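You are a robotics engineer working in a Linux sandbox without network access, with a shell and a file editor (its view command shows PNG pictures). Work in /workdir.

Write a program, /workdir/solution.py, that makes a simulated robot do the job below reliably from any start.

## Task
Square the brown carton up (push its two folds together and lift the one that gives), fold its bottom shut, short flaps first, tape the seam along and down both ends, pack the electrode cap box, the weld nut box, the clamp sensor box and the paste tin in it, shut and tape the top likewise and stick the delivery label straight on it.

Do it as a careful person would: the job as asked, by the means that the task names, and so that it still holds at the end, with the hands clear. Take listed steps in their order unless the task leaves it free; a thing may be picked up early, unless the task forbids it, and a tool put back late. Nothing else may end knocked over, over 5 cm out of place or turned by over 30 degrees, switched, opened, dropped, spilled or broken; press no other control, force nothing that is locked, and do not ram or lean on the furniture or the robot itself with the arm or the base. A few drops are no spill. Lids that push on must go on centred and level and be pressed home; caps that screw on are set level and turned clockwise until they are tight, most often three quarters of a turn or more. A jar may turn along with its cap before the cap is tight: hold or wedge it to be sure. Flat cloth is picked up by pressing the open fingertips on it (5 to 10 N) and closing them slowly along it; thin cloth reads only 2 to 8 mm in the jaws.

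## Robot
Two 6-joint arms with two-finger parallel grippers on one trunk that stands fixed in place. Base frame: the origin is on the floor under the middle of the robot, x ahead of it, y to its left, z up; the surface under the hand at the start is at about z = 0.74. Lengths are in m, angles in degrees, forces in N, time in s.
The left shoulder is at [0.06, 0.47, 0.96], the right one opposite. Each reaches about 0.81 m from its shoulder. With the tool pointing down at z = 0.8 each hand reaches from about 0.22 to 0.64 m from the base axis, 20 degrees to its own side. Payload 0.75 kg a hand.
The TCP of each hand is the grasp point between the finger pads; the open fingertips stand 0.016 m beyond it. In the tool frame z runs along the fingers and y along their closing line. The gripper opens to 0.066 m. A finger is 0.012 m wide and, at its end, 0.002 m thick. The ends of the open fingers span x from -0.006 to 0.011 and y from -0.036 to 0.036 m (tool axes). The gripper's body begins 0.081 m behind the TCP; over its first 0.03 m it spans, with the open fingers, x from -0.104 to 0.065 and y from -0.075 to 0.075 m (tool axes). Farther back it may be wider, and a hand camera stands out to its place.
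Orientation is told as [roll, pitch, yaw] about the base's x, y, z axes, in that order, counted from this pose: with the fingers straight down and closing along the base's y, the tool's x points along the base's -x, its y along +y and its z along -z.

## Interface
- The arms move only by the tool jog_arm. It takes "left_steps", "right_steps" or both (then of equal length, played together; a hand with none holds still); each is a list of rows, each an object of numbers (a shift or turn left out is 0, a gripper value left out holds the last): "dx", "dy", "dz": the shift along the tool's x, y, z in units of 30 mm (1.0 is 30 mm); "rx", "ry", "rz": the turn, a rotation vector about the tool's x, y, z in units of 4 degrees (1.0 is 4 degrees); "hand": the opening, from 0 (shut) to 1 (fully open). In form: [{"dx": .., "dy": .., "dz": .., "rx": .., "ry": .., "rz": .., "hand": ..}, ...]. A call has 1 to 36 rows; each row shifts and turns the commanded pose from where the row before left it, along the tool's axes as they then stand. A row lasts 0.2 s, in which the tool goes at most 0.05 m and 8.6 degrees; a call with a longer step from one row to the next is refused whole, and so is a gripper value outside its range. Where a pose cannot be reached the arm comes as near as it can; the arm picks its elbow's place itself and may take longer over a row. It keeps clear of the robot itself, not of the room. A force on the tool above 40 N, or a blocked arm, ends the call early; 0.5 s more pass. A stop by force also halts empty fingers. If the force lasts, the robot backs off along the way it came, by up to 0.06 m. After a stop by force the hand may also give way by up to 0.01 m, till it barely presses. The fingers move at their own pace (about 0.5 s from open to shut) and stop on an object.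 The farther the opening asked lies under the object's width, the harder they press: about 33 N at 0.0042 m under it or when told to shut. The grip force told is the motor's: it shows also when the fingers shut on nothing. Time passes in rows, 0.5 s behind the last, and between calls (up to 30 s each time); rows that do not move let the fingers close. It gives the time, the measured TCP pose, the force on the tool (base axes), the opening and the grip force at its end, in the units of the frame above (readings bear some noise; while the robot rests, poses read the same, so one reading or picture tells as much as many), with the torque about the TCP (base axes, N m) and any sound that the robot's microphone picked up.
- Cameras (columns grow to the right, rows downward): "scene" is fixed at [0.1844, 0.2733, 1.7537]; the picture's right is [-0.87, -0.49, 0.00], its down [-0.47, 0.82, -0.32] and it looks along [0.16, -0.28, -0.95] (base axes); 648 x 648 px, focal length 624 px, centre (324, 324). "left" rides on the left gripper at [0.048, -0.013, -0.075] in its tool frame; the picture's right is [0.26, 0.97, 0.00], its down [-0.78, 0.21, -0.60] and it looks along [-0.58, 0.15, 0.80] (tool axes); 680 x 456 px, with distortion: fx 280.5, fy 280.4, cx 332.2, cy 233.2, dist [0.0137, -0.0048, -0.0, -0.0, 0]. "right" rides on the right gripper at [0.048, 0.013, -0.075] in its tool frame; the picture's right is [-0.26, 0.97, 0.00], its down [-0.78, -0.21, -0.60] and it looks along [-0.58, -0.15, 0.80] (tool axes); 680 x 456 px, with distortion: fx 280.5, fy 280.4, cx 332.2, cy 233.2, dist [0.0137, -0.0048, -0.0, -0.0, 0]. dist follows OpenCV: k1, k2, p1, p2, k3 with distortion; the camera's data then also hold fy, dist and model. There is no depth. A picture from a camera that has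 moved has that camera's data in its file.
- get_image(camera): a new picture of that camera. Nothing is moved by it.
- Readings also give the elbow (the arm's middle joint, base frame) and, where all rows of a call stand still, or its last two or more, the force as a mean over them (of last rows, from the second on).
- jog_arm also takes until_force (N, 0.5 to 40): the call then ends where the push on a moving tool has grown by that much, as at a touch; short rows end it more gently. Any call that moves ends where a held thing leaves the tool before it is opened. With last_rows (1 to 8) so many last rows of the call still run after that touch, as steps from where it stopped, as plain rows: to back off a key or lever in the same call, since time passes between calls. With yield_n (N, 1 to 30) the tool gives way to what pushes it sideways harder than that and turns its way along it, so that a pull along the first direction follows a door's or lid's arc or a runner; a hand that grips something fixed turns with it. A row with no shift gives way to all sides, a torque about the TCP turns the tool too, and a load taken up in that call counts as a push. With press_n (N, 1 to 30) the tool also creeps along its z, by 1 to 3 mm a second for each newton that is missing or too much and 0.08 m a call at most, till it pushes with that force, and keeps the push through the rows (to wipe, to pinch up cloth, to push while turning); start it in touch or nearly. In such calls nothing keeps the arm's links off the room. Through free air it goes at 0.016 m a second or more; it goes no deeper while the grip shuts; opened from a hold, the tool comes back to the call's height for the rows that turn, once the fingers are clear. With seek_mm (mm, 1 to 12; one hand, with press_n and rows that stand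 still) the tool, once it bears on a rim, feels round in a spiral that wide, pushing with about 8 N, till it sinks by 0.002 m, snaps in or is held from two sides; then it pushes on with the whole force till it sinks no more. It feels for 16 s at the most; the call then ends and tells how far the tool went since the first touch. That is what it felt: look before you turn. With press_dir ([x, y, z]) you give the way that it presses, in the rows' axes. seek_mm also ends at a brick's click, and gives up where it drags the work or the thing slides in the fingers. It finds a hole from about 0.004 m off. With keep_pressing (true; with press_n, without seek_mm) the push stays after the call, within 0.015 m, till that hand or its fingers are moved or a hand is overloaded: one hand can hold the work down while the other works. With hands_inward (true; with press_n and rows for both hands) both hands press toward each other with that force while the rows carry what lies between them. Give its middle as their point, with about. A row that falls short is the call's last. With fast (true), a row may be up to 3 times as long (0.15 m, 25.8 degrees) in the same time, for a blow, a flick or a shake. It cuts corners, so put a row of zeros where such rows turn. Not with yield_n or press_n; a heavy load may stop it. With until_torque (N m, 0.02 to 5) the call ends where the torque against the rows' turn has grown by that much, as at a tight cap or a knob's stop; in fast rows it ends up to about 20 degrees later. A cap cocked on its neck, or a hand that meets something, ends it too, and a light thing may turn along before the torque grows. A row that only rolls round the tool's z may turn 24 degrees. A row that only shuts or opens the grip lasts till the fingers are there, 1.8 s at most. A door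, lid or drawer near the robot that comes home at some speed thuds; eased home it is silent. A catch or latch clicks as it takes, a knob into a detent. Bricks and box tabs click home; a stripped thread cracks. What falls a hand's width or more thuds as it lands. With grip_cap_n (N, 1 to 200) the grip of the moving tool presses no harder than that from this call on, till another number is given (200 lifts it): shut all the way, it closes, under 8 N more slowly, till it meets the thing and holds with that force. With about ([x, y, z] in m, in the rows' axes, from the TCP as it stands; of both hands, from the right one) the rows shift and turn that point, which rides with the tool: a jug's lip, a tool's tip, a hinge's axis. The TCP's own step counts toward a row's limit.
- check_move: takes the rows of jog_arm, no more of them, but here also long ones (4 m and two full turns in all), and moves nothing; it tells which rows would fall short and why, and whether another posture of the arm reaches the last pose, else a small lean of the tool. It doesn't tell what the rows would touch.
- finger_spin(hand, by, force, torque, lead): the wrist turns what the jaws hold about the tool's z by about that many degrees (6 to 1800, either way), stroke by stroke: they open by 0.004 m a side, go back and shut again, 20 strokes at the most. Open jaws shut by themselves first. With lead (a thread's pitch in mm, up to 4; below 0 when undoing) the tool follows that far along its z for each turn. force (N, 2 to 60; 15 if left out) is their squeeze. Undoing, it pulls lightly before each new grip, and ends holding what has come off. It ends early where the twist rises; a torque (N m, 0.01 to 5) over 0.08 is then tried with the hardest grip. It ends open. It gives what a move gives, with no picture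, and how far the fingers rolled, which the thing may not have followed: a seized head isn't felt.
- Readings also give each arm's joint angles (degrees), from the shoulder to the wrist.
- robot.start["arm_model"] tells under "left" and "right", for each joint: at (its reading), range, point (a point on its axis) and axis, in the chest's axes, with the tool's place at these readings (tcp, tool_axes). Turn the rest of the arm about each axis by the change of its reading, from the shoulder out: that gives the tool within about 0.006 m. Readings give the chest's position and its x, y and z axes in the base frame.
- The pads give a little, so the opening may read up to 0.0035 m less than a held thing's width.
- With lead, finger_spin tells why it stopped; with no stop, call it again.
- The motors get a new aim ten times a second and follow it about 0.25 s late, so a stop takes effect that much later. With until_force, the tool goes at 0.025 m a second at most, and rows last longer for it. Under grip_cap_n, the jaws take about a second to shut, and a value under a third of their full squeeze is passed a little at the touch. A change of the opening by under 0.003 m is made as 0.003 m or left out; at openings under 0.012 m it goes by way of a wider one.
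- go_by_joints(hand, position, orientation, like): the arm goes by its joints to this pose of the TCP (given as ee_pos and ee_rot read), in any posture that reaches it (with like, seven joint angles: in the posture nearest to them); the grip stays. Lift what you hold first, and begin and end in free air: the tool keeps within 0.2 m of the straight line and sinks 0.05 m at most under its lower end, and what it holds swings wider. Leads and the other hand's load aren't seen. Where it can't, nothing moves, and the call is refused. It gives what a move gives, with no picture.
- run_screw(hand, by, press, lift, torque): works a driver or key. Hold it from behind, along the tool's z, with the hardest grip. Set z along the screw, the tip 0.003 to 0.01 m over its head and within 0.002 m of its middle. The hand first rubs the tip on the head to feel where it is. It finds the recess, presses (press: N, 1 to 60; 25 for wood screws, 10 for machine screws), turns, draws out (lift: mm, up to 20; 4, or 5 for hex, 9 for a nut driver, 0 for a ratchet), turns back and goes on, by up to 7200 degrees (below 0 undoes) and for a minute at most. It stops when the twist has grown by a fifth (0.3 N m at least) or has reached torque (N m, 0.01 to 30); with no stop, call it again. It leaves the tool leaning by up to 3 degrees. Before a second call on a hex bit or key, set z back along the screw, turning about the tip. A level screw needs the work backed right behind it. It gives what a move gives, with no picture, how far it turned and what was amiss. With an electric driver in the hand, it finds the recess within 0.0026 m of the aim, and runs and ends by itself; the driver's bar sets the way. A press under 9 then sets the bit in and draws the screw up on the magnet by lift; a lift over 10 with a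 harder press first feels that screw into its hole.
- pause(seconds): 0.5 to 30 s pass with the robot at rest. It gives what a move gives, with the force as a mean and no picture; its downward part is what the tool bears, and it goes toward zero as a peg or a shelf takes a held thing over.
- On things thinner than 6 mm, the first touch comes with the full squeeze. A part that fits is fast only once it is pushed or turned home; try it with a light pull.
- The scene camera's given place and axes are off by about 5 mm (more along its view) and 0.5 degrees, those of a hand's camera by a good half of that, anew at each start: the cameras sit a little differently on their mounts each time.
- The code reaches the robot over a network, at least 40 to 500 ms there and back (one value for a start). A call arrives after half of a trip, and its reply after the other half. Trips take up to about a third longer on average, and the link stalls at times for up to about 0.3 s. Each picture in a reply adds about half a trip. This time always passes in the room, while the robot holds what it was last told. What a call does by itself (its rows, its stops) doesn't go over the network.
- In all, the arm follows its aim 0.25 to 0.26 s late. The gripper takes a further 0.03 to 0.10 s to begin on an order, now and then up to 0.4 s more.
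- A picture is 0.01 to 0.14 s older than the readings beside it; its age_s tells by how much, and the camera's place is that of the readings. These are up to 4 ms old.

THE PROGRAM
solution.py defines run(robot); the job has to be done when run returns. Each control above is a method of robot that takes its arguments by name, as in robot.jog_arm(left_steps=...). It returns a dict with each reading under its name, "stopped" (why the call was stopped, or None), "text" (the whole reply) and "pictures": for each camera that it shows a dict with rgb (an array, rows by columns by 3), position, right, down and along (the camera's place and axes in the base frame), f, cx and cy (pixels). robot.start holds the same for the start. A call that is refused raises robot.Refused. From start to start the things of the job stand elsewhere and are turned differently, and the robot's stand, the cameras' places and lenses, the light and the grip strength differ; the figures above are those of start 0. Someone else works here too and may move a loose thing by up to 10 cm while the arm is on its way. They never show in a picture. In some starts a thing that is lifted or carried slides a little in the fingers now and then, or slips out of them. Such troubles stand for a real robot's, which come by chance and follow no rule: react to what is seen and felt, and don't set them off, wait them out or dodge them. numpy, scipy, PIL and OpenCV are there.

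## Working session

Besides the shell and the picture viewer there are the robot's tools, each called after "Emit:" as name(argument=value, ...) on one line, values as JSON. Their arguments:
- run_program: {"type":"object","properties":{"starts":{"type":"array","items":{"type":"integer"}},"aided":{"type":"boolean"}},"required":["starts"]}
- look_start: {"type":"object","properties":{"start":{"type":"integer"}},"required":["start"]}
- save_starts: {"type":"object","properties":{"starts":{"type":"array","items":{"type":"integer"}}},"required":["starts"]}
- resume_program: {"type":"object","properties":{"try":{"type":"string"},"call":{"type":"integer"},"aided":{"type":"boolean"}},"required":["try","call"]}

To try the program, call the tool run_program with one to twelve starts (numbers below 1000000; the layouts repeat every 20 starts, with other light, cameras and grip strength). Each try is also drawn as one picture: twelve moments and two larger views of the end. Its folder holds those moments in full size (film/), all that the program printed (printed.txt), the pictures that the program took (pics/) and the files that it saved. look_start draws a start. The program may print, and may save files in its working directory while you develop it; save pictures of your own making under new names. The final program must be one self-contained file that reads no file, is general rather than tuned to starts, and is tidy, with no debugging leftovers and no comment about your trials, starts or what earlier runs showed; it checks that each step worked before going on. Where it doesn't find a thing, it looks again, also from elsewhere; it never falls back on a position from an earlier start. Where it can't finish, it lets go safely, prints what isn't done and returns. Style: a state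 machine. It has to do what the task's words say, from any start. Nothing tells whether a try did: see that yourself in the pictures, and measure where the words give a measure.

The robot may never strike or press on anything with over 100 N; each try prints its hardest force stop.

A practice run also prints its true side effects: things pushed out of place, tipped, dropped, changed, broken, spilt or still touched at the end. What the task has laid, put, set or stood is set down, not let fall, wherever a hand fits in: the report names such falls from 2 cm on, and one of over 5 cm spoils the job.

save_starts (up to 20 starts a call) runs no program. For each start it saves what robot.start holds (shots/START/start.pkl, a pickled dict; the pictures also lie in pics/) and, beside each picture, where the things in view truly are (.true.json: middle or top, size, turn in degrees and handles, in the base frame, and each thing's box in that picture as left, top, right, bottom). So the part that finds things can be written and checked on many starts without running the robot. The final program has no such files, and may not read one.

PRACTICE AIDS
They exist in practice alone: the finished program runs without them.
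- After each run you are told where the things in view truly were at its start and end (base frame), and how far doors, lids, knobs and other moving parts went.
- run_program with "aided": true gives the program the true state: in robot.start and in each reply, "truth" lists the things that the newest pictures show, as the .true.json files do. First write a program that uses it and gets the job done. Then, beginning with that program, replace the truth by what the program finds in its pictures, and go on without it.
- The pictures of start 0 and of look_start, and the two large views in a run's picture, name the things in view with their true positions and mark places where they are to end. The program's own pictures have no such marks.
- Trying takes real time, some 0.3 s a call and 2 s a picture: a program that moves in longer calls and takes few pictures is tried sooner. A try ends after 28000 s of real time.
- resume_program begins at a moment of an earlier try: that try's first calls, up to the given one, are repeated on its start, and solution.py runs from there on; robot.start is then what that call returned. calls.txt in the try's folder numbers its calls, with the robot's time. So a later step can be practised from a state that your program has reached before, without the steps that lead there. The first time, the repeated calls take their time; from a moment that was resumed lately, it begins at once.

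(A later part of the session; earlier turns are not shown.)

```bash
cd /workdir; sed -n '/^def front_flap_way/,/^def lowering_way/p' src/50_ways.py; sed -n '/    def fold_long/,/    def hold_shut/p' src/70_job.py | head -22; sed -n 174,192p src/20_arms.py
```

```text
def front_flap_way(carton, tilt):
    """One finger of the left hand swings the front flap down while the other comes over the back flap; both press them shut."""
    R = carton.pose.R @ leaning("left", tilt)

    def key(angle, gap=0.004, down=0):
        tip = carton.flap(1, "front", angle)(gap, -0.085, np.interp(angle, (35, 75), (0.068, 0.056)))
        return Key(tool_at(tip, R, vec(0, -FULL_OPENING / 2 - 0.001, 0.016)), FULL_OPENING, -down * Z, 0.01)

    return [[key(30, 0.025)] + [key(angle, down=down) for angle, down in zip(np.linspace(30, 75, 7), np.linspace(1, 8, 7))],
            holding_way(carton, tilt)[0][1:]]


def steadying_way(carton, across, bearing, tilt):
    """The left hand bears on the end of a long flap, clear of the seam; with its flank, since a fingertip would dig in."""
    R = carton.pose.R @ turn(bearing * Z) @ leaning("left", tilt, -90)
    return [[Key(tool_at(carton.pose(across, 0.098, HALF_HEIGHT + height), R), 0, -down * Z, pace)
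             for height, down, pace in ((0.03, 0, 0.01), (0.005, 0, 0.008), (0.005, 15, 0.008))]]


def gun_over(carton, y, z, lean, tip=0):
    """The tape gun's pose with its roller at this place in the carton's middle plane."""
    return carton.pose @ Pose((0, y, z), turn(tip * Y) @ axes_zx(-X, vec(0, -sind(lean), -cosd(lean)))) @ Pose(-ROLLER)


def taping_way(carton, grip, near, near_tip, far, far_tip):
    """The tape gun's way: up the right end; along the seam to its middle; on till it touches the left end; down that; away.

    `grip` is the tool's pose in the gun's axes, `near` and `far` are the gun's leans at the two ends. It is tipped sideways
    over the first edge to keep the wrist bent, and on the left end to keep the wrist up. On the ends, the roller's drag would
    pry the gun from the fingers or dig it in, so there it bears lightly, and is pressed on after each short stretch.
    """
    def key(y, z, lean, push=(0, 0), pace=0.008, tip=0):
        tip += far_tip * np.clip(lean / far, 0, 1)
        return Key(gun_over(carton, y, z, lean, tip) @ grip, None, carton.pose.R @ vec(0, *push), pace)

    end, top = HALF_LENGTH + ROLLER_RADIUS, HALF_HEIGHT + ROLLER_RADIUS
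    stations = HALF_HEIGHT - vec(0.016, 0.029, 0.042, 0.055)
    low = stations[-1]
    rising = [key(-end - 0.03, HALF_HEIGHT - 0.035, near)]
    for z in HALF_HEIGHT - vec(0.037, 0.028, 0.019, 0.01, 0.002):
        rising += [key(-end - 0.002, z, near, pace=0.005), key(-end, z, near, (9, -2)), key(-end, z, near, (9, -2)), key(-end - 0.002, z, near)]
    along = [key(-end, top, near, (5, 3), 0.005), key(-end + 0.004, top + 0.01, near + 10, (4, 3), 0.004, near_tip),
             key(-HALF_LENGTH + 0.01, top + 0.01, -15, (3, 0), 0.004, near_tip), key(-HALF_LENGTH + 0.014, top, -5, (2, -9), 0.004),
             key(0, top, -5, (1, -9))]
    corner = [(HALF_LENGTH + 0.02 * cosd(angle), HALF_HEIGHT + 0.02 * sind(angle)) for angle in (75, 45, 15)]
    onward = [key(HALF_LENGTH - 0.008, top, -5, (1, -9))]
    onward += [key(y, z, lean, pace=0.004) for (y, z), lean in zip(corner, np.linspace(-5, far, 5)[1:4])]
    onward += [key(end + 0.01, stations[0], far, pace=0.005), key(end, stations[0], far, (-7, 0), 0.004)]
    down = []
    for above, below in zip(stations, stations[1:]):
        down += [key(end, above, far, (-2, 0)), key(end, below, far, (-3, 0), 0.004), key(end + 0.005, below, far, pace=0.004),
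                 key(end, below, far, (-7, 0), 0.003)]
    away = [key(end + 0.005, low, far), key(end + 0.035, low + 0.01, 45), key(end + 0.06, low + 0.05, 25),
            key(end + 0.06, top + 0.1, 0, pace=0.012)]
    return [rising, along, onward, down, away]


def lowering_way(pose, opening, height=0.08):
    def fold_long(self):
        """Fold both long flaps down; the left hand stays on them."""
        arms, bench = self.arms, self.bench

        def approach(side, way, choices):
            return self.approach_carton(lambda: [self.choose(side, lambda choice: way(bench.carton, choice), choices, bench.things("carton"))])[0]

        back = approach("right", back_flap_way, BACK_FLAP_SLANTS)
        self.follow(back)
        arms.grip("right", 0)
        if not 0.001 < arms.right.width < 0.009:
            raise Failed("the right hand has missed the back flap")
        bench.expect(bench.carton.changed(flaps=(43, 89, 74, 89)))
        self.follow(back)
        self.follow(self.holding)
        front = approach("left", front_flap_way, (42, 35, 50))
        bench.expect(*(bench.carton.changed(flaps=(front, 90, back, 90)) for front in (90, 43) for back in (90, 42)))
        for way in (front, back, front):
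            self.follow(way)
        self.look_round("carton", bench.find_carton, bench.carton.middle.p, "right")
        if bench.carton.flaps.min() < 75:
            raise Failed("the long flaps are not shut")
    def take_measured(self):
        """The robot has set its command so that the arm stays where it is; that command is only roughly known."""
        self.lead, self.push, self.opening, self.adrift = np.zeros(6), np.zeros(3), None, True
        self.q = self.angles + self.zero
        self.sent = forward(self.side, self.angles - 0.65 * SAG_PER_NM * weight_torques(self.side, self.q, NOTHING))

    def command_for(self, q):
        """Step the goal to q; gives the joint angles to ask for so that the arm gets there."""
        self.lead = np.clip(self.lead + (q - self.q) / 0.2, -1, 1)
        self.q = q
        torques = weight_torques(self.side, q, self.load)
        friction = FRICTION + FRICTION_PER_NM * np.abs(torques)
        give = GIVE_PER_NM * push_torques(self.side, q, self.push, self.load.point)
        if give.any():
            give *= min(1, FARTHEST_AIM / max(norm(forward(self.side, q + give).p - forward(self.side, q).p), 1e-6))
        return q - self.zero - SAG_PER_NM * torques + self.lead * friction + give

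    def row_to(self, pose, opening):
        """The row of jog_arm that takes the command on to this pose."""
```

```bash
cd /workdir; wc -l src/*.py; for s in 41 59 58; do echo == $s; grep -nE "^[a-z_]+: |not done|^done|Traceback|flaps" runs/125_start$s/log.txt | cut -c1-200 | head -50; done
```

```text
   137 src/10_math.py
   160 src/15_solids.py
    88 src/16_things.py
   453 src/20_arms.py
   146 src/30_views.py
   229 src/40_fit.py
   260 src/50_ways.py
   226 src/60_bench.py
   160 src/65_hands.py
   810 src/70_job.py
  2669 total
== 41
131:   FAILED #435 the flaps are no longer held shut ['tape']
132:tape: the flaps are no longer held shut
138:hold_shut: there is no tape on the left end
162:   FAILED #498 the flaps are no longer held shut ['tape']
163:tape: the flaps are no longer held shut
169:hold_shut: there is no tape on the left end
176:hold_shut: stopped in row 16 (left hand): the force on the tool passed its limit at 40 N (the readings are from after the stop); the commanded pose is now the measured one
187:hold_shut: the left hand cannot get at its work
194:hold_shut: stopped in row 31 (right hand): the force on the tool passed its limit at 42 N (the readings are from after the stop); the commanded pose is now the measured one
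202:hold_shut: there is no room where the left hand is to go
214:not done: shut and tape the top, stick the label on straight
== 59
138:   FAILED #464 the flaps are no longer held shut ['tape']
139:tape: the flaps are no longer held shut
145:hold_shut: there is no tape on the left end
152:hold_shut: stopped in row 16 (left hand): the force on the tool passed its limit at 40 N (the readings are from after the stop); the commanded pose is now the measured one
179:tape: the tape gun has caught on the carton
202:tape: the tape gun has caught on the carton
224:tape: the tape gun has caught on the carton
246:tape: the tape gun has caught on the carton
268:tape: the tape gun has caught on the carton
282:not done: shut and tape the top, stick the label on straight
== 58
71:hold_shut: there is no tape on the seam
79:hold_shut: there is no room where the left hand is to go
84:hold_shut: there is no room where the left hand is to go
89:hold_shut: there is no room where the left hand is to go
94:hold_shut: there is no room where the left hand is to go
99:hold_shut: there is no room where the left hand is to go
111:not done: shut and tape the bottom, pack the electrode cap box, pack the weld nut box, pack the clamp sensor box, pack the paste tin, shut and tape the top, stick the label on straight
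```

```bash
cd /workdir; cat src/70_job.py
```

```text
# ---------------------------------------------------------------- the job

SURVEY = np.array([[56, 26, 78, -25, 60, 126], [44, 22, 81, -11, 56, -91], [73, 31, 92, -69, 67, -109], [66, -30, 118, -33, 70, -22],
                   [-36, 7, 134, 63, 90, -38], [-23, 12, 101, 63, 96, 27], [-27, -15, 150, 82, 60, 138]], float)
UNSEEN = [span((0.1, 0.8), (-0.8, 0.8), (TABLE, 0.83)), span((0.5, 0.85), (-0.7, 0.7), (TABLE, 0.88)),
          span((0.58, 0.85), (-0.7, 0.7), (TABLE, 1.03)), BACK_WALL]
WORK_SPOTS = {False: [vec(x, y, yaw) for x in (0.375, 0.355) for yaw in (13, 16) for y in (-0.195, -0.175, -0.16, -0.21)],
              True: [vec(x, y, yaw) for x in (0.39, 0.375, 0.36) for yaw in (19, 22, 16) for y in (-0.195, -0.18, -0.165, -0.21)]}
FOLDING_DRIFT = {False: vec(-0.015, -0.005, 0), True: vec(-0.01, -0.002, -4)}
BACK_FLAP_SLANTS = (20, 10, 30)
FAR_LEANS = {(72, 0): 1, (70, 10): 1, (66, 7): 0.35, (60, 0): 0.2, (53, 0): 0.1}
RETRIES = 5
TAKE_UP = {"square": "clear", "fold_long": "fold_short", "fetch_gun": "check_tape", "seat_gun": "check_tape", "tape": "check_tape",
           "return_gun": "check_tape", "lay_label": "press_label"}
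GUN_ASIDE = gun_resting((0.34, -0.66, 0))
RECLINING_PLACES = [gun_resting(place) for place in ((0.26, -0.72, 25), (0.26, -0.66, 25), (0.23, -0.72, 25), (0.3, -0.6, 25))]
PIVOTING_GRIP = 12
GUN_SEARCH = [vec(0.38, -0.74, 0), vec(0.35, -0.45, 0), vec(0.55, -0.6, 0), vec(0.4, -0.1, 0)]
ASIDE = sorted(((x, y) for x in np.arange(0.24, 0.5, 0.04) for y in np.arange(0.08, 0.5, 0.04)), key=lambda place: norm(place - vec(0.26, 0.1)))
BETWEEN_HANDS = sorted(((x, y) for x in np.arange(0.22, 0.37, 0.015) for y in np.arange(0, 0.1, 0.015)), key=lambda place: norm(place - vec(0.25, 0.04)))
UPRIGHT = [(0, 0)]
SLANTED = [(0, 0), (20, 0), (-20, 0), (40, 0), (-40, 0), (0, 15), (0, -15), (25, 15), (-25, 15), (25, -15), (-25, -15), (55, 0), (-55, 0)]


def held_gun(grip, droops=()):
    """The tape gun as a load, with the room that it takes if its head sinks in the fingers by these angles."""
    parts = [part.moved(grip @ Pose(R=turn(-droop * Y)) @ grip.inverse()) for droop in (0, *droops) for part in GUN_PARTS]
    return Load("tape gun", grip, 0.02, parts, GUN_MASS, GUN_CENTRE, ROLLER)


def hanging_gun(spin):
    grip = Pose(GUN_TAIL, turn(-90 * Y) @ turn((spin + 180) * Z) @ DOWN)
    return Load("tape gun", grip, 0.02, GUN_PARTS, GUN_MASS, GUN_CENTRE)


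def held_item(item, grip):
    return Load(item, grip, item.size[1], [item.solid(Pose())], 0.1)


def held_label(grip):
    return Load("label", grip, 0, [span((LABEL_PINCH[0], LABEL_SIZE[0] / 2), (-0.038, 0.038), (-0.01, 0))])


class Job(Hands):
    """The state machine: each state looks, acts, and names the state that checks its work and goes on."""

    def __init__(self, robot):
        super().__init__(robot)
        self.to_do = ["square the carton up", "shut and tape the bottom", *(f"pack the {item}" for item in self.bench.items),
                      "shut and tape the top", "stick the label on straight"]
        self.failures, self.failed_state, self.shifted = Counter(), None, Counter()
        self.holding = self.pressing = self.gun_home = None
        self.spots, self.fallen, self.rise, self.label_along = {}, [], 0.0065, 0

    # ------------------------------------------------------------ getting ready

    def survey(self):
        """Look over the bench with both hands, calibrate arms and cameras, and find all things."""
        arms, bench, views = self.arms, self.bench, []
        arms.travel("left", PARK, UNSEEN)
        aside = vec(5, -3, 0, 0, -4, 25) * (0, 1, -1)[self.failures["survey"] % 3]
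        for side in ("right", "left"):
            for q in SURVEY + aside:
                arms.travel(side, q, UNSEEN, margin=0.04)
                views.insert(0, bench.picture(side))
            arms.travel(side, PARK, UNSEEN)
        views.insert(0, bench.picture("scene"))
        spots = bench.calibrate(views)
        found = {"table": bench.find_table(views), "leaflet": bench.find_leaflet(spots), "carton": bench.find_flat_carton(views),
                 "tape gun": bench.find_gun(views), "label": bench.find_label(views),
                 **{item.name: bench.find_item(item, views) for item in bench.items}}
        for name in found:
            if not found[name]:
                raise Failed(f"the {name} is not to be seen")
        return "clear"

    def clear(self):
        """Move aside any item that lies where the carton or the hands have to go."""
        bench = self.bench
        for sealed in {False, True} - set(self.spots):
            self.spots[sealed] = self.choose_spot(sealed)
        needed = [span((-0.125, 0.3), (-0.16, 0.175), (0, 0.3)).moved(level((x, y, TABLE), yaw)) for x, y, yaw in self.spots.values()]
        if bench.carton.lying:
            ajar = bench.carton.opened(bench.carton.underside(), max(bench.carton.spread, 15))
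            ways = self.opening_ways("items", "gun", carton=ajar) + self.opening_ways("items", "gun")
            squared = bench.carton.opened(ways[0].choice[0], 90)
            swept = bench.carton.solids() + [solid for way in ways for q in way.path or () for solid in self.arms[way.side].solids(q, 0)]
            slide = Pose(bench.carton.way_out())
            needed += swept + [solid.moved(slide) for solid in swept if slide.p.any()]
            needed += bench.carton.opened(ways[0].choice[0], 135).solids()
            with_gun = self.opening_ways("items"), self.opening_ways("items", carton=ajar), self.standing_ways(squared, "items")
            if not self.gun_home and min(right.merit for _, right in with_gun) < 0.4:
                self.take_gun()
                self.put_gun(GUN_ASIDE + min(0, bench.carton.place[1] + 0.24) * Y)
        needed = Crowd(needed)
        for item in sorted(self.loose_items(), key=lambda item: -item.pose.p[1]):
            if needed.distance(item.solid().skin(0.015)) < 0.01 and self.shifted[item] < 3:
                self.shifted[item] += 1
                places = [place for place in ASIDE if needed.distance(drum((*place, TABLE + 0.02), 0.055, 0.04)) > 0.014]
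                self.move_item(item, left=self.free_places(item, places), right=self.free_places(item, BETWEEN_HANDS))
                return "clear"
        return "square" if bench.carton.lying else "fold_short"

    def choose_spot(self, sealed):
        """The place for the carton, on its top or on its bottom, at which both hands and what they hold reach all of it best."""
        fixed = self.bench.things("carton", "items", "gun")

        def merits(spot):
            standing, shut = Carton(spot, sealed=sealed), Carton(spot + FOLDING_DRIFT[sealed], sealed=sealed, flaps=[90] * 4)
            yield Crowd(fixed).distance(np.vstack(standing.pieces())) / 0.04
            yield least_merit(self.taping_ways(shut, GUN_GRIP, fixed))
            yield least_merit(self.short_flap_ways(standing, fixed))
            yield self.choose("right", lambda slant: back_flap_way(standing, slant), BACK_FLAP_SLANTS, fixed).merit
            if sealed:
                yield least_merit(self.turning_ways(Carton(self.spots[False], flaps=[90] * 4), standing, "items", "gun"))
                yield least_merit(self.label_ways(shut, "items"))

        best = (-np.inf, WORK_SPOTS[sealed][0])
        for spot in WORK_SPOTS[sealed]:
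            worst = 1
            for merit in merits(spot):
                worst = min(worst, merit)
                if worst <= best[0]:
                    break
            best = max(best, (worst, spot), key=lambda option: option[0])
            if best[0] > 0.4:
                break
        return best[1]

    def loose_items(self):
        return [item for item in self.bench.items if item.pose]

    # ------------------------------------------------------------ the carton

    def look_at_carton(self):
        self.look_round("carton", self.bench.find_carton, self.bench.carton.middle.p, "left", "right")
        return self.bench.carton

    def approach_carton(self, plan):
        bench = self.bench
        find = bench.find_flat_carton if bench.carton.spread == FLAT else bench.find_carton
        return self.approach("carton", find, lambda: bench.carton.middle, plan)

    def opening_ways(self, *without, carton=None):
        carton, things = carton or self.bench.carton, self.bench.things("carton", *without)
        x, y, yaw = place_of(carton.underside())
        goals = [level((np.clip(x, 0.34, far), np.clip(y - 0.03, -0.24, aside), TABLE), np.clip(yaw, -5, 12))
                 for aside in (-0.19, -0.21, -0.17) for far in (0.38, 0.35)]

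        def right_way(choice):
            return opening_way("right", carton, *choice, rise=self.rise) + ([] if carton.is_flat() else creasing_way(*choice))

        def ways(goal):
            places = (-0.01, -0.03, 0.015)
            left = [(goal, slant, along, lean) for lean in (40, 33) for slant in (0, 15, 30, -15) for along in places]
            right = [(goal, slant, along) for slant in (0, 15, 30, 40) for along in places]
            return [self.choose("left", lambda choice: opening_way("left", carton, *choice), left, things, good=0.6),
                    self.choose("right", right_way, right, things)]

        return first_good(map(ways, goals[:1] if carton.is_flat() else goals), least_merit, 0.6)

    def feel_table(self, way):
        """Lower a hand from just over the table till it is held up; gives its way, shifted to the height felt."""
        arm = self.arms[way.side]
        start = arm.goal
        if not self.arms.sink(way.side, 0.012, 0.002):
            raise Failed(f"the {way.side} hand does not meet the table")
        return way.moved(Pose(((arm.pose.p - start.p)[2] + SKIMMING) * Z))

    def square(self):
        """Open the carton into a tube and crease it so that it stays square. A flat one is first only eased open."""
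        arms, bench = self.arms, self.bench

        def slack():
            return norm(arms.left.pose(FINGERTIP) - arms.right.pose(FINGERTIP)) - norm(arms.left.goal(FINGERTIP) - arms.right.goal(FINGERTIP))

        left, right = self.approach_carton(self.opening_ways)
        flat, first_opening = bench.carton, len(left.stages) > 4
        self.follow(left, right)
        left, right = self.feel_table(left), self.feel_table(right) if first_opening else right
        if first_opening and flat.way_out().any():
            bench.expect(flat.changed(place=flat.place + flat.way_out()), flat)
            arms.follow(**{way.side: sliding_keys(way.stages[0], flat.way_out()) for way in (left, right)})
            return "clear"
        back_down = {way.side: way.stages[0][::-1] for way in (left, right)}
        goal = flat.underside() if first_opening else left.choice[0]
        bench.expect(flat.opened(goal, 15 if first_opening else 90), flat, flat.opened(goal, 40))
        self.follow(left, right)
        squeezed = slack()
        self.follow(left, right)
        print('   slack %.1f'%(1000*(slack()-squeezed)))
        if slack() < squeezed - 0.008:
            self.rise -= 0.0011
        if slack() > squeezed + 0.007:
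            self.rise += 0.0008
            arms.follow(**back_down)
            bench.expect(flat.opened(flat.underside(), FLAT), flat.opened(flat.underside(), 15))
            raise Failed("the fold does not give")
        self.follow(left, right)
        if first_opening:
            arms.wait(8)
            self.follow(left, right)
            self.look_at_carton()
            if bench.carton.is_flat():
                raise Failed("the carton has fallen flat again")
            return "square"
        bench.expect(bench.carton, bench.carton.opened(bench.carton.underside(), 62), flat)
        self.follow(right)
        self.shift("left", vec(0, 0.03, 0.004))
        self.shift("left", vec(-0.02, 0.08, 0.1))
        self.follow(right)
        arms.wait(20)
        self.follow(right)
        return "stand"

    def carrying_ways(self, start, end, roll, contacts, *without):
        """Both hands' ways to carry the carton, rolling it by so much, till it stands as `end` does."""
        def ways(contact):
            spins = {"left": (70, 40, 0, 110, 180), "right": (-90, -80, -70, 90) if roll == 90 else (roll, 0)}
            return [self.choose(side, lambda hold: carrying_way(side, start.middle, end.middle, vec(*contact), roll, *hold),
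                                [(spin, bearing) for bearing in ([0] if roll else (0, -25, 25)) for spin in spins[side]],
                                self.bench.things("carton", *without)) for side in SIDES]

        return first_good(map(ways, contacts), least_merit, 0.6)

    def standing_ways(self, carton, *without):
        return self.carrying_ways(carton, Carton(self.spots[False]), 90, [(-0.02, 0, 0.025), (-0.02, 0, 0.04), (0, 0, 0.025)], *without)

    def carry(self, plan, end):
        both = self.approach_carton(plan)
        self.bench.expect(end, self.bench.carton)
        self.follow(*both)

    def stand(self):
        """Stand the squared carton on its top flaps, so that its bottom is up."""
        carton = self.look_at_carton()
        if not carton.lying:
            return "fold_short"
        if abs(carton.spread - 90) > 9:
            return self.note_failure("square", "the carton has sprung back")
        self.tick("square the carton up")
        self.carry(lambda: self.standing_ways(self.bench.carton), Carton(self.spots[False], spread=carton.spread))
        return "fold_short"

    def turning_ways(self, start, end, *without):
        return self.carrying_ways(start, end, -180, [(0, 0, -0.015), (0, 0, -0.03), (0, 0, 0)], *without)

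    def keep_at_spot(self):
        """Carry the standing carton back to its spot if it has strayed from there."""
        carton = self.bench.carton
        end = carton.changed(place=self.spots[carton.sealed])
        x, y, yaw = carton.place - end.place

        def plan():
            return self.carrying_ways(self.bench.carton, end, 0, [(0, 0, 0.025), (0, 0, 0.01)])

        if (np.hypot(x, y) > 0.03 or not -6 < yaw < 9) and least_merit(plan()) > 0.1:
            self.carry(plan, end)
            self.look_at_carton()

    def short_flap_ways(self, carton, things):
        return [self.choose(side, lambda bearing: short_flap_way(side, carton, SIDES[side] * bearing), (0, 5, 10, 15), things) for side in SIDES]

    def fold_short(self):
        """Fold both short flaps in and the front flap over them; the left hand stays there."""
        bench = self.bench
        if self.look_at_carton().lying:
            return "stand"
        self.keep_at_spot()
        self.holding, right = self.approach_carton(lambda: self.short_flap_ways(bench.carton, bench.things("carton")))
        bench.expect(bench.carton.changed(flaps=(73, 89, bench.carton.flaps[2], 92)), bench.carton)
        self.follow(self.holding, right)
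        self.follow(right)
        self.look_round("carton", bench.find_carton, bench.carton.middle.p, "right")
< truncated lines 277-494 >
...sealed else GUN_ASIDE)
        return "check_tape"

    def check_tape(self):
        bench = self.bench
        carton = self.look_at_carton()
        if carton.flaps.min() < 80:
            return self.note_failure("fold_short", "the flaps have opened")
        for side, s in SIDES.items():
            self.watch(carton.pose(0, -s * HALF_LENGTH, 0.02), {side: carton.pose.R @ vec(0, -s * 0.2, 0.16)})
        bare = bench.untaped(bench.pictures("left", "right"))
        if bare:
            return self.note_failure("hold_shut", "there is no tape on the " + bare[0])
        self.tick("shut and tape the top" if carton.sealed else "shut and tape the bottom")
        return "peel_label" if carton.sealed else "turn_over"

    def turn_over(self):
        """Turn the carton onto its taped bottom."""
        if (self.look_at_carton() if self.bench.doubts else self.bench.carton).sealed:
            return "pack"
        end = Carton(self.spots[True], spread=180 - self.bench.carton.spread, sealed=True)
        if least_merit(self.turning_ways(self.bench.carton, end)) < 0.1:
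            self.keep_at_spot()
        self.carry(lambda: self.turning_ways(self.bench.carton, end), end)
        return "pack"

    # ------------------------------------------------------------ the items

    def approach_item(self, item, plan):
        return self.approach(item.name, lambda views: self.bench.find_item(item, views), lambda: item.pose, plan)[0]

    def handling(self, side, item, tilts, onward):
        """The ways to take an item and to put it down, which `onward(side, load)` gives, for the grip that suits both."""
        things = self.bench.things(item)

        def ways(grip):
            taking = self.choose(side, lambda grip: lowering_way(item.pose @ grip, FULL_OPENING), [grip], things)
            return [taking, onward(side, held_item(item, grip)) if taking.merit > 0 else taking]

        grips = sorted(item.grips(tilts), key=lambda grip: sum(grip.gap(tried)[1] < 35 for tried in item.failed_grips))
        return first_good(map(ways, grips), least_merit, 0.5)

    def take(self, item, plan):
        """Grip an item and lift it; gives the hand and its load."""
        way = self.approach_item(item, lambda: plan()[:1])
        arm = self.arms[way.side]
        item.failed_grips.append(way.choice)
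        self.follow(way)
        self.arms.grip(way.side, 0)
        item.size = min(item.sizes(), key=lambda size: abs(size[1] - arm.width - 0.0015))
        if abs(arm.width - item.size[1]) > 0.008:
            item.upset = True
            raise Failed(f"the {way.side} hand has missed the {item.name}")
        arm.load = held_item(item, item.resting(place_of(item.pose)).inverse() @ item.pose @ way.choice)
        item.pose = None
        self.shift(way.side, 0.08 * Z)
        item.failed_grips.pop()
        return way.side, arm.load

    def put(self, way):
        """Set the item in the hand down at the end of the way, and leave it."""
        arm = self.arms[way.side]
        item, opening = arm.load.thing, min(arm.load.width + 0.012, FULL_OPENING)
        back = [Key(key.pose, opening, pace=0.012) for key in way.stages[0][-2::-1]]
        self.enter(way)
        self.arms.follow(**{way.side: way.stages[0][:-1]})
        self.arms.sink(way.side, LAST_STRETCH + 0.003, 0.003)
        self.arms.grip(way.side, opening)
        item.pose, arm.load = item.resting(place_of(arm.goal @ arm.load.grip.inverse())), NOTHING
        self.arms.follow(**{way.side: back})

    def free_places(self, item, places, suits=lambda pose: True):
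        """The item's poses at the first of the places that are free and suit."""
        crowd = Crowd(self.bench.things(item) + FURNITURE[1:])
        poses = (item.resting((*place, yaw)) for place in places for yaw in range(0, 180, 30))
        free = (pose for pose in poses for skin in [item.solid(pose).skin(0.02)] if self.bench.inset(skin) > 0.005 and crowd.distance(skin) > 0.025)
        return list(islice(filter(suits, free), 24))

    def setting(self, side, load, poses):
        flips = [pose @ level(0 * Z, flip) for pose in poses for flip in (0, 180)]
        return self.choose(side, lambda pose: lowering_way(pose @ load.grip, None), flips, self.bench.things(load.thing), holding=load)

    def move_item(self, item, **poses):
        """Move an item, with the left hand if it can, to one of the poses given for that hand."""
        def setting(side, load):
            return self.setting(side, load, poses[side])

        self.put(setting(*self.take(item, lambda: first_good((self.handling(side, item, SLANTED, setting) for side in SIDES), least_merit, 0.4))))

    def put_aside(self, side):
        """Set the item in a hand down on a free part of the table."""
        load = self.arms[side].load
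        self.put(self.setting(side, load, self.free_places(load.thing, ASIDE if side == "left" else BETWEEN_HANDS)))

    def packing(self, side, load):
        carton, item = self.bench.carton, load.thing
        choices = [(spin, lean) for lean in (5, 10, 0) for spin in np.arange(90, 450, 30 if item.round else 180)]
        return self.choose(side, lambda choice: packing_way(carton, item, load.grip, *choice), choices,
                           self.bench.things(item, "carton"), carton.changed(flaps=[-5] * 4).solids(), 0.5, load)

    def pack(self):
        """Put the next item into the carton; the left hand first brings it into the right one's reach if need be."""
        bench = self.bench
        for item in self.loose_items():
            if bench.carton.holds(item.pose.p) and not self.look_for(item):
                raise Failed(f"the {item} is not in the carton")
        if not self.loose_items():
            return "fold_short"
        if not self.look_at_carton().sealed:
            return self.note_failure("turn_over", "the carton is not on its bottom")
        self.keep_at_spot()
        item = min(self.loose_items(), key=lambda item: norm(item.pose.p - shoulder("right")))

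        def plan():
            return self.handling("right", item, UPRIGHT, self.packing)

        def suits(pose):
            return self.choose("right", lambda grip: lowering_way(pose @ grip, FULL_OPENING), item.grips(UPRIGHT), bench.things(item)).merit > 0.5

        if plan()[0].merit < 0.4:
            poses = self.free_places(item, BETWEEN_HANDS, suits)
            self.move_item(item, left=poses, right=poses)
        self.park("left")
        self.put(self.packing(*self.take(item, plan)))
        return "pack"

    def look_for(self, item):
        """Find an item that has left the hand; tells whether it lies in the carton, and ticks it off if so."""
        bench = self.bench
        if not bench.find_item(item, bench.pictures("right")):
            self.watch(item.pose.p, {"right": 0.33 * Z})
            if not bench.find_item(item, bench.pictures("right")):
                self.look_round(item.name, lambda views: bench.find_item(item, views), item.pose.p, "left", "right")
        if bench.carton.holds(item.pose.p):
            item.pose = None
            self.tick(f"pack the {item}")
        return item.pose is None

    # ------------------------------------------------------------ the label

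    def laying(self, carton, grip, *without, places=(0, 0.02, 0.04)):
        choices = [(along, pitch) for along in places for pitch in (30, 35, 40, 25)]
        return self.choose("left", lambda choice: laying_way(carton.label_place(choice[0]), grip, choice[1]), choices,
                           self.bench.things("carton", "label", *without), carton.solids(), 0.5, held_label(grip))

    def label_place(self):
        return self.bench.carton.label_place(self.label_along)

    def label_ways(self, carton, *without):
        """The left hand's ways to peel the label off and to lay it on, for the pinch that suits both."""
        bench = self.bench
        things = bench.things("carton", "label", *without) + carton.solids()

        def ways(grip):
            peeling = self.choose("left", lambda pitch: peeling_way(bench.label, grip, pitch), (28, 35), things, good=0.1)
            return [peeling, self.laying(carton, grip, *without, places=[0]) if peeling.merit > 0 else peeling]

        grips = [label_grip(skew, flip) for skew in (0, -15, 15, -30, 30, -45) for flip in (1, -1)]
        return first_good(map(ways, grips), least_merit, 0.5)

    def peel_label(self):
        """Peel the label off its feeder with the left hand."""
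        arms, bench = self.arms, self.bench
        way, = self.approach("label", bench.find_label, lambda: bench.label, lambda: self.label_ways(bench.carton)[:1])
        self.follow(way)
        arms.grip("left", 0)
        grip = tipped(bench.label, way.choice).inverse() @ arms.left.goal
        arms.left.load = held_label(grip)
        self.follow(way)
        return "lay_label"

    def dabbing(self, label, stations, opening):
        return self.choose("right", lambda choice: dabbing_way(label, stations, opening, *choice),
                           [(tilt, spin) for tilt in (0, 10, 20, 30) for spin in (0, 180)],
                           self.bench.things("carton") + self.arms.left.solids()[:4])

    def lay_label(self):
        """See how the label sits in the hand, lay it on the carton, and hold it down while the left hand lets go."""
        arms, bench = self.arms, self.bench
        self.enter(self.laying(bench.carton, arms.left.load.grip))
        self.watch(self.label_place().p, {"right": vec(0, -0.12, 0.2)})
        views = bench.pictures("right")
        grip = bench.find_label_grip(views, arms.left.load.grip)
        arms.left.load = held_label(grip) if grip else NOTHING
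        if not grip:
            return self.note_failure("peel_label", "the label is not in the hand")
        if not bench.find_carton(views):
            self.look_round("carton", bench.find_carton, bench.carton.middle.p, "right")
        laying = self.laying(bench.carton, grip)
        self.enter(laying)
        self.follow(laying)
        self.follow(laying)
        arms.left.load, bench.label, self.label_along = NOTHING, None, laying.choice[0]
        holding = self.dabbing(self.label_place(), (0.045, 0.02, -0.005), 0.04)
        arms.travel("right", holding.path[0], bench.things(), 0.04)
        for way in (holding, laying, holding):
            self.follow(way)
        return "press_label"

    def find_stuck_label(self):
        """The label's pose on the carton."""
        bench = self.bench
        for offset in (vec(0, -0.12, 0.2), vec(-0.1, -0.05, 0.25), vec(0.03, -0.2, 0.25)):
            self.watch(self.label_place().p, {"right": offset})
            views = bench.pictures("right")
            label = bench.find_carton(views) and bench.find_stuck_label(views, self.label_place())
            if label:
                return label
        raise Failed("the label is not to be seen on the carton")

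    def press_label(self):
        """Press the label on all over, and see that it is straight."""
        bench = self.bench
        self.park("left")
        label = self.find_stuck_label()
        for opening in (0, 0.056):
            way = self.dabbing(label, np.linspace(0.049, -0.049, 8), opening)
            self.enter(way)
            self.follow(way)
            self.follow(way)
        slant = wrap(place_of(self.find_stuck_label())[2] - place_of(self.label_place())[2], 180)
        print('   label slant', slant)
        if abs(slant) < 6:
            self.tick("stick the label on straight")
        return "tidy"

    def tidy(self):
        """See that the tape gun lies where it was."""
        bench = self.bench
        for _ in range(3 if self.gun_home else 0):
            self.look_for_gun()
            distance, angle = bench.gun.gap(self.gun_home)
            if distance < 0.025 and angle < 15:
                return "withdraw"
            self.take_gun()
            self.put_gun(self.gun_home)
        return "withdraw"

    def withdraw(self):
        for side in SIDES:
            self.with_room(lambda: self.park(side))

    # ------------------------------------------------------------ running

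    def tick(self, step):
        if step in self.to_do:
            self.to_do.remove(step)
            self.failures.clear()

    def note_failure(self, state, reason):
        print(f"{state}: {reason}")
        self.failures[state] += 1
        self.failed_state = self.failed_state if state == "recover" else state
        return "recover" if self.failures[state] <= RETRIES else "give_up"

    def free_hands(self):
        """Find out what the hands still hold, and take them out of what they touch; a hand that holds the flaps shut stays."""
        arms = self.arms
        for side in SIDES:
            arm = arms[side]
            if arm.load is not NOTHING:
                with suppress(Failed):
                    arms.grip(side, 0)
                arms.wait(1.5)
            if arm.has_lost_load():
                self.bench.dropped(arm.load.thing, arm.pose @ arm.load.grip.inverse())
                self.fallen += [arm.load.thing] * isinstance(arm.load.thing, Item)
                arm.load = NOTHING
        for side in ("left", "right"):
            arm = arms[side]
            if arm.load is NOTHING and arm.opening in (0, None) and arm.width < 0.06:
                arms.grip(side, arm.width + 0.01)
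        if self.pressing:
            arms.follow(left=[self.pressing])
        self.back_off("right")
        if not self.pressing:
            self.back_off("left")

    def recover(self):
        """After a failure, get the hands free and name the state that takes the job up again."""
        self.free_hands()
        for side in SIDES:
            if isinstance(self.arms[side].load.thing, Item):
                self.put_aside(side)
        while self.fallen:
            self.look_for(self.fallen.pop())
        if self.arms.left.load.thing == "label":
            return "lay_label"
        if np.array_equal(self.arms.right.load.grip.p, GUN_TAIL):
            self.recline_gun()
        if self.arms.right.load is not NOTHING:
            self.put_gun(GUN_ASIDE)
        return "fetch_gun" if self.pressing else TAKE_UP.get(self.failed_state, self.failed_state)

    def give_up(self):
        """Let go of all, put the tape gun back and take the hands away, as far as that can be done."""
        self.pressing = None
        for state in ("recover", "tidy", "free_hands", "withdraw"):
            try:
                self.step(state)
            except Failed as failure:
                print(f"{state}: {failure}")

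    def step(self, state):
        return getattr(self, state)()

    def run(self, state="survey"):
        while state:
            try:
                state = self.step(state)
            except Failed as failure:
                state = self.note_failure(state, failure)
        print("not done: " + ", ".join(self.to_do) if self.to_do else "done")


def run(robot):
    Job(robot).run()
```

```bash
cd /workdir; sed -n 268,500p src/70_job.py
```

```text
        bench = self.bench
        if self.look_at_carton().lying:
            return "stand"
        self.keep_at_spot()
        self.holding, right = self.approach_carton(lambda: self.short_flap_ways(bench.carton, bench.things("carton")))
        bench.expect(bench.carton.changed(flaps=(73, 89, bench.carton.flaps[2], 92)), bench.carton)
        self.follow(self.holding, right)
        self.follow(right)
        self.look_round("carton", bench.find_carton, bench.carton.middle.p, "right")
        if not bench.carton.short_flaps_in() or bench.carton.flaps[0] < 45:
            raise Failed("the short flaps have sprung up")
        return "fold_long"

    def fold_long(self):
        """Fold both long flaps down; the left hand stays on them."""
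        arms, bench = self.arms, self.bench

        def approach(side, way, choices):
            return self.approach_carton(lambda: [self.choose(side, lambda choice: way(bench.carton, choice), choices, bench.things("carton"))])[0]

        back = approach("right", back_flap_way, BACK_FLAP_SLANTS)
        self.follow(back)
        arms.grip("right", 0)
        if not 0.001 < arms.right.width < 0.009:
            raise Failed("the right hand has missed the back flap")
        bench.expect(bench.carton.changed(flaps=(43, 89, 74, 89)))
        self.follow(back)
        self.follow(self.holding)
        front = approach("left", front_flap_way, (42, 35, 50))
        bench.expect(*(bench.carton.changed(flaps=(front, 90, back, 90)) for front in (90, 43) for back in (90, 42)))
        for way in (front, back, front):
            self.follow(way)
        self.look_round("carton", bench.find_carton, bench.carton.middle.p, "right")
        if bench.carton.flaps.min() < 75:
            raise Failed("the long flaps are not shut")
        self.pressing = arms.left.key
        return "fetch_gun"

    def hold_shut(self):
        """Press on the long flaps again, which some tape keeps down already."""
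        bench = self.bench
        self.keep_at_spot()
        self.follow(*self.approach_carton(lambda: [self.choose("left", lambda tilt: holding_way(bench.carton, tilt), (42, 35, 50), bench.things("carton"))]))
        self.pressing = self.arms.left.key
        return "fetch_gun"

    # ------------------------------------------------------------ taping

    def gun_way(self, gun, opening, grips):
        """The right hand's way down to the gun, or down with it; the jaws may meet its handle somewhat askew."""
        def way(choice):
            grip, twist = choice
            return lowering_way(gun @ Pose(grip.p, turn(twist * Z) @ grip.R), opening, 0.08 if opening else 0.14)

        choices = [(grip, twist) for grip in grips for twist in (0, 5, -5, 10, -10, 15, -15, 20, -20)]
        return self.choose("right", way, choices, self.bench.things("gun"), good=0.35)

    def look_for_gun(self):
        """Find the tape gun where it was left; else wherever on its part of the table it may have tumbled."""
        bench = self.bench
        if not bench.gun_upset:
            with suppress(Failed):
                return self.look_round("tape gun", bench.find_gun, bench.gun(0.05, 0, 0), "right")
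        for near in (place_of(bench.gun), *GUN_SEARCH):
            with suppress(Failed):
                return self.look_round("tape gun", partial(bench.find_tumbled_gun, near), gun_resting(near)(0.05, 0, 0), "right")
        raise Failed("the tape gun is not to be seen")

    def approach_gun(self, plan):
        return self.approach("tape gun", self.bench.find_gun, lambda: self.bench.gun, lambda: [plan(self.bench.gun)])[0]

    def close_on_gun(self, force=200):
        self.arms.grip("right", 0, force)
        if not 0.014 < self.arms.right.width < 0.028:
            self.bench.gun_upset = True
            raise Failed("the right hand has missed the tape gun")

    def topple_gun(self):
        self.follow(self.approach_gun(lambda gun: self.choose("right", partial(toppling_way, gun), range(0, 360, 45), self.bench.things("gun"))))

    def flip_gun(self):
        """Turn the gun end over end: it pivots in a light grip on its tail."""
        bench = self.bench
        way = self.approach_gun(lambda gun: self.choose("right", partial(raising_way, gun), (180, 0), bench.things("gun"), good=0.35))
        self.follow(way)
        self.close_on_gun(PIVOTING_GRIP)
        bench.gun, self.arms.right.load = None, hanging_gun(way.choice)
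        self.follow(way)
        self.recline_gun()

    def recline_gun(self):
        """Lay the gun, which hangs by its tail, on its side."""
        grip = self.arms.right.load.grip
        way = self.choose("right", lambda place: reclining_way(place, grip), RECLINING_PLACES, self.bench.things(), good=0.4, holding=NOTHING)
        self.enter(way)
        self.arms.grip("right", 0, PIVOTING_GRIP)
        self.follow(way)
        self.let_go_of_gun(way.choice)

    def take_gun(self):
        bench = self.bench
        self.look_for_gun()
        if bench.gun_rest != "on its side":
            {"on edge": self.topple_gun, "upside down": self.flip_gun}[bench.gun_rest]()
            bench.gun_upset = True
            self.look_for_gun()
        way = self.approach_gun(lambda gun: self.gun_way(gun, 0.046, (GUN_GRIP, GUN_GRIP_REVERSED)))
        self.follow(way)
        self.close_on_gun()
        self.gun_home, bench.gun, self.arms.right.load = self.gun_home or bench.gun, None, held_gun(way.choice[0], GUN_DROOPS)
        self.shift("right", 0.14 * Z)

    def let_go_of_gun(self, place):
        self.arms.grip("right", 0.046)
        self.bench.gun, self.arms.right.load = place, NOTHING
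        self.shift("right", 0.08 * Z)

    def put_gun(self, place):
        arms = self.arms
        grip = min((GUN_GRIP, GUN_GRIP_REVERSED), key=lambda grip: grip.gap(arms.right.load.grip)[1])
        arms.right.load = held_gun(grip, GUN_DROOPS)
        way = self.gun_way(place, None, [grip])
        self.enter(way)
        self.follow(way)
        self.let_go_of_gun(arms.right.goal @ grip.inverse())

    def fetch_gun(self):
        """Take the tape gun; if it can only be had the wrong way round, lay it where it can be taken properly."""
        self.take_gun()
        if self.arms.right.load.grip is GUN_GRIP:
            return "seat_gun"
        self.put_gun(GUN_ASIDE)
        return "fetch_gun"

    def see_grip(self, views):
        """Find how the tape gun sits in the hand; gives the angle by which its head has sunk."""
        grip = self.bench.find_grip(views, GUN_GRIP)
        if not grip:
            raise Failed("the tape gun is not to be seen in the hand")
        self.arms.right.load = held_gun(grip)
        return rotvec((GUN_GRIP.inverse() @ grip).R)[1]

    def seat_gun(self):
        """A weak grip lets the gun's head sink. Then hang it from the fingers and ease them, so that it swings back."""
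        arms, bench = self.arms, self.bench
        self.enter(self.choose("right", lambda place: [[Key(gun_over(bench.carton, *place, 0) @ GUN_GRIP)]],
                               [(y, z) for y in (-0.2, -0.24, -0.16) for z in (0.1, 0.06, 0.14)], bench.things(), bend=-1))
        if self.see_grip(bench.pictures("right")) > 7:
            for force in (22, 12, 8):
                arms.grip("right", 0, force)
            for _ in range(3):
                droop = self.see_grip(bench.pictures("right"))
                if droop > 6:
                    arms.follow(right=[Key(arms.right.goal @ Pose(R=turn((3 - min(droop, 15)) * Y)))])
            arms.grip("right", 0)
        return "tape"

    def taping_ways(self, carton, grip, things):
        """The gun's whole way over the carton, and the left hand's way to hold the carton from the seam's middle on.

        The less the gun leans at the left end, the more the push twists it in the fingers; that bounds each lean's merit.
        """
        gun = copy.copy(self.arms.right)
        gun.load = held_gun(grip)
        holds = [(across, bearing, tilt) for tilt in (74, 70) for across in (0.066, 0.072) for bearing in (-30, -34, -24, -37)]

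        def ways(far):
            nears = [(lean, tip) for tip in (0, -10, 10) for lean in (-50, -58, -43)]
            taping = self.choose("right", lambda near: taping_way(carton, grip, *near, *far), nears, things, good=0.55, holding=gun.load)
            taping.merit = min(taping.merit, FAR_LEANS[far])
            if taping.merit < 0:
                return [taping, taping]
            swept = [solid for q in taping.path[len(filled_in(sum(taping.stages[:2], []))):] for solid in gun.solids(q, gun.load.width)]
            return [taping, self.choose("left", lambda hold: steadying_way(carton, *hold), holds, things + swept)]

        return first_good(map(ways, FAR_LEANS), least_merit, 0.3)

    def roll(self, way):
        """The gun's next stage; gives how far from its goal the roller has come to rest."""
        gun = self.arms.right
        self.follow(way)
        miss = gun.pose(gun.load.point) - gun.goal(gun.load.point)
        if norm(miss) > 0.025:
            raise Failed("the tape gun has caught on the carton")
        return miss

    def tape(self):
        """Run a strip up the right end, along the seam and down the left end."""
        arms, bench = self.arms, self.bench
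        things = bench.things("carton")

        def enter():
            ways = self.taping_ways(bench.carton, arms.right.load.grip, things)
            if least_merit(ways) < 0.05:
                if least_merit(self.taping_ways(bench.carton, GUN_GRIP, things)) < 0.05:
                    self.pressing = None
                raise Failed("the tape gun cannot reach round the carton")
            self.enter(ways[0])
            return ways

        enter()
        views = bench.pictures("left", "right")
        if not bench.find_carton(views) or bench.carton.flaps.min() < 75:
            self.pressing = None
            raise Failed("the flaps are no longer held shut")
        carton = bench.carton = bench.carton.changed(flaps=[90] * 4)
        self.see_grip(views)
        way, steady = enter()
        arms.sounds.clear()
        self.roll(way)
        if not arms.sounds["rip"]:
            raise Failed("no tape comes off the roll")
        self.roll(way)
        self.pressing = None
        self.shift("left", vec(0, 0.01, 0.03))
        self.enter(steady)
        self.follow(steady)
        along = carton.pose.R[:, 1]
        way = way.moved(Pose(self.roll(way) @ along * along))
        self.roll(way)
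        self.roll(way)
        self.shift("left", 0.04 * Z)
        return "return_gun"

    def return_gun(self):
        """Lay the gun aside while it is still needed, and back in its place after that."""
        self.put_gun(self.gun_home if self.bench.carton.sealed else GUN_ASIDE)
        return "check_tape"

    def check_tape(self):
        bench = self.bench
        carton = self.look_at_carton()
        if carton.flaps.min() < 80:
```

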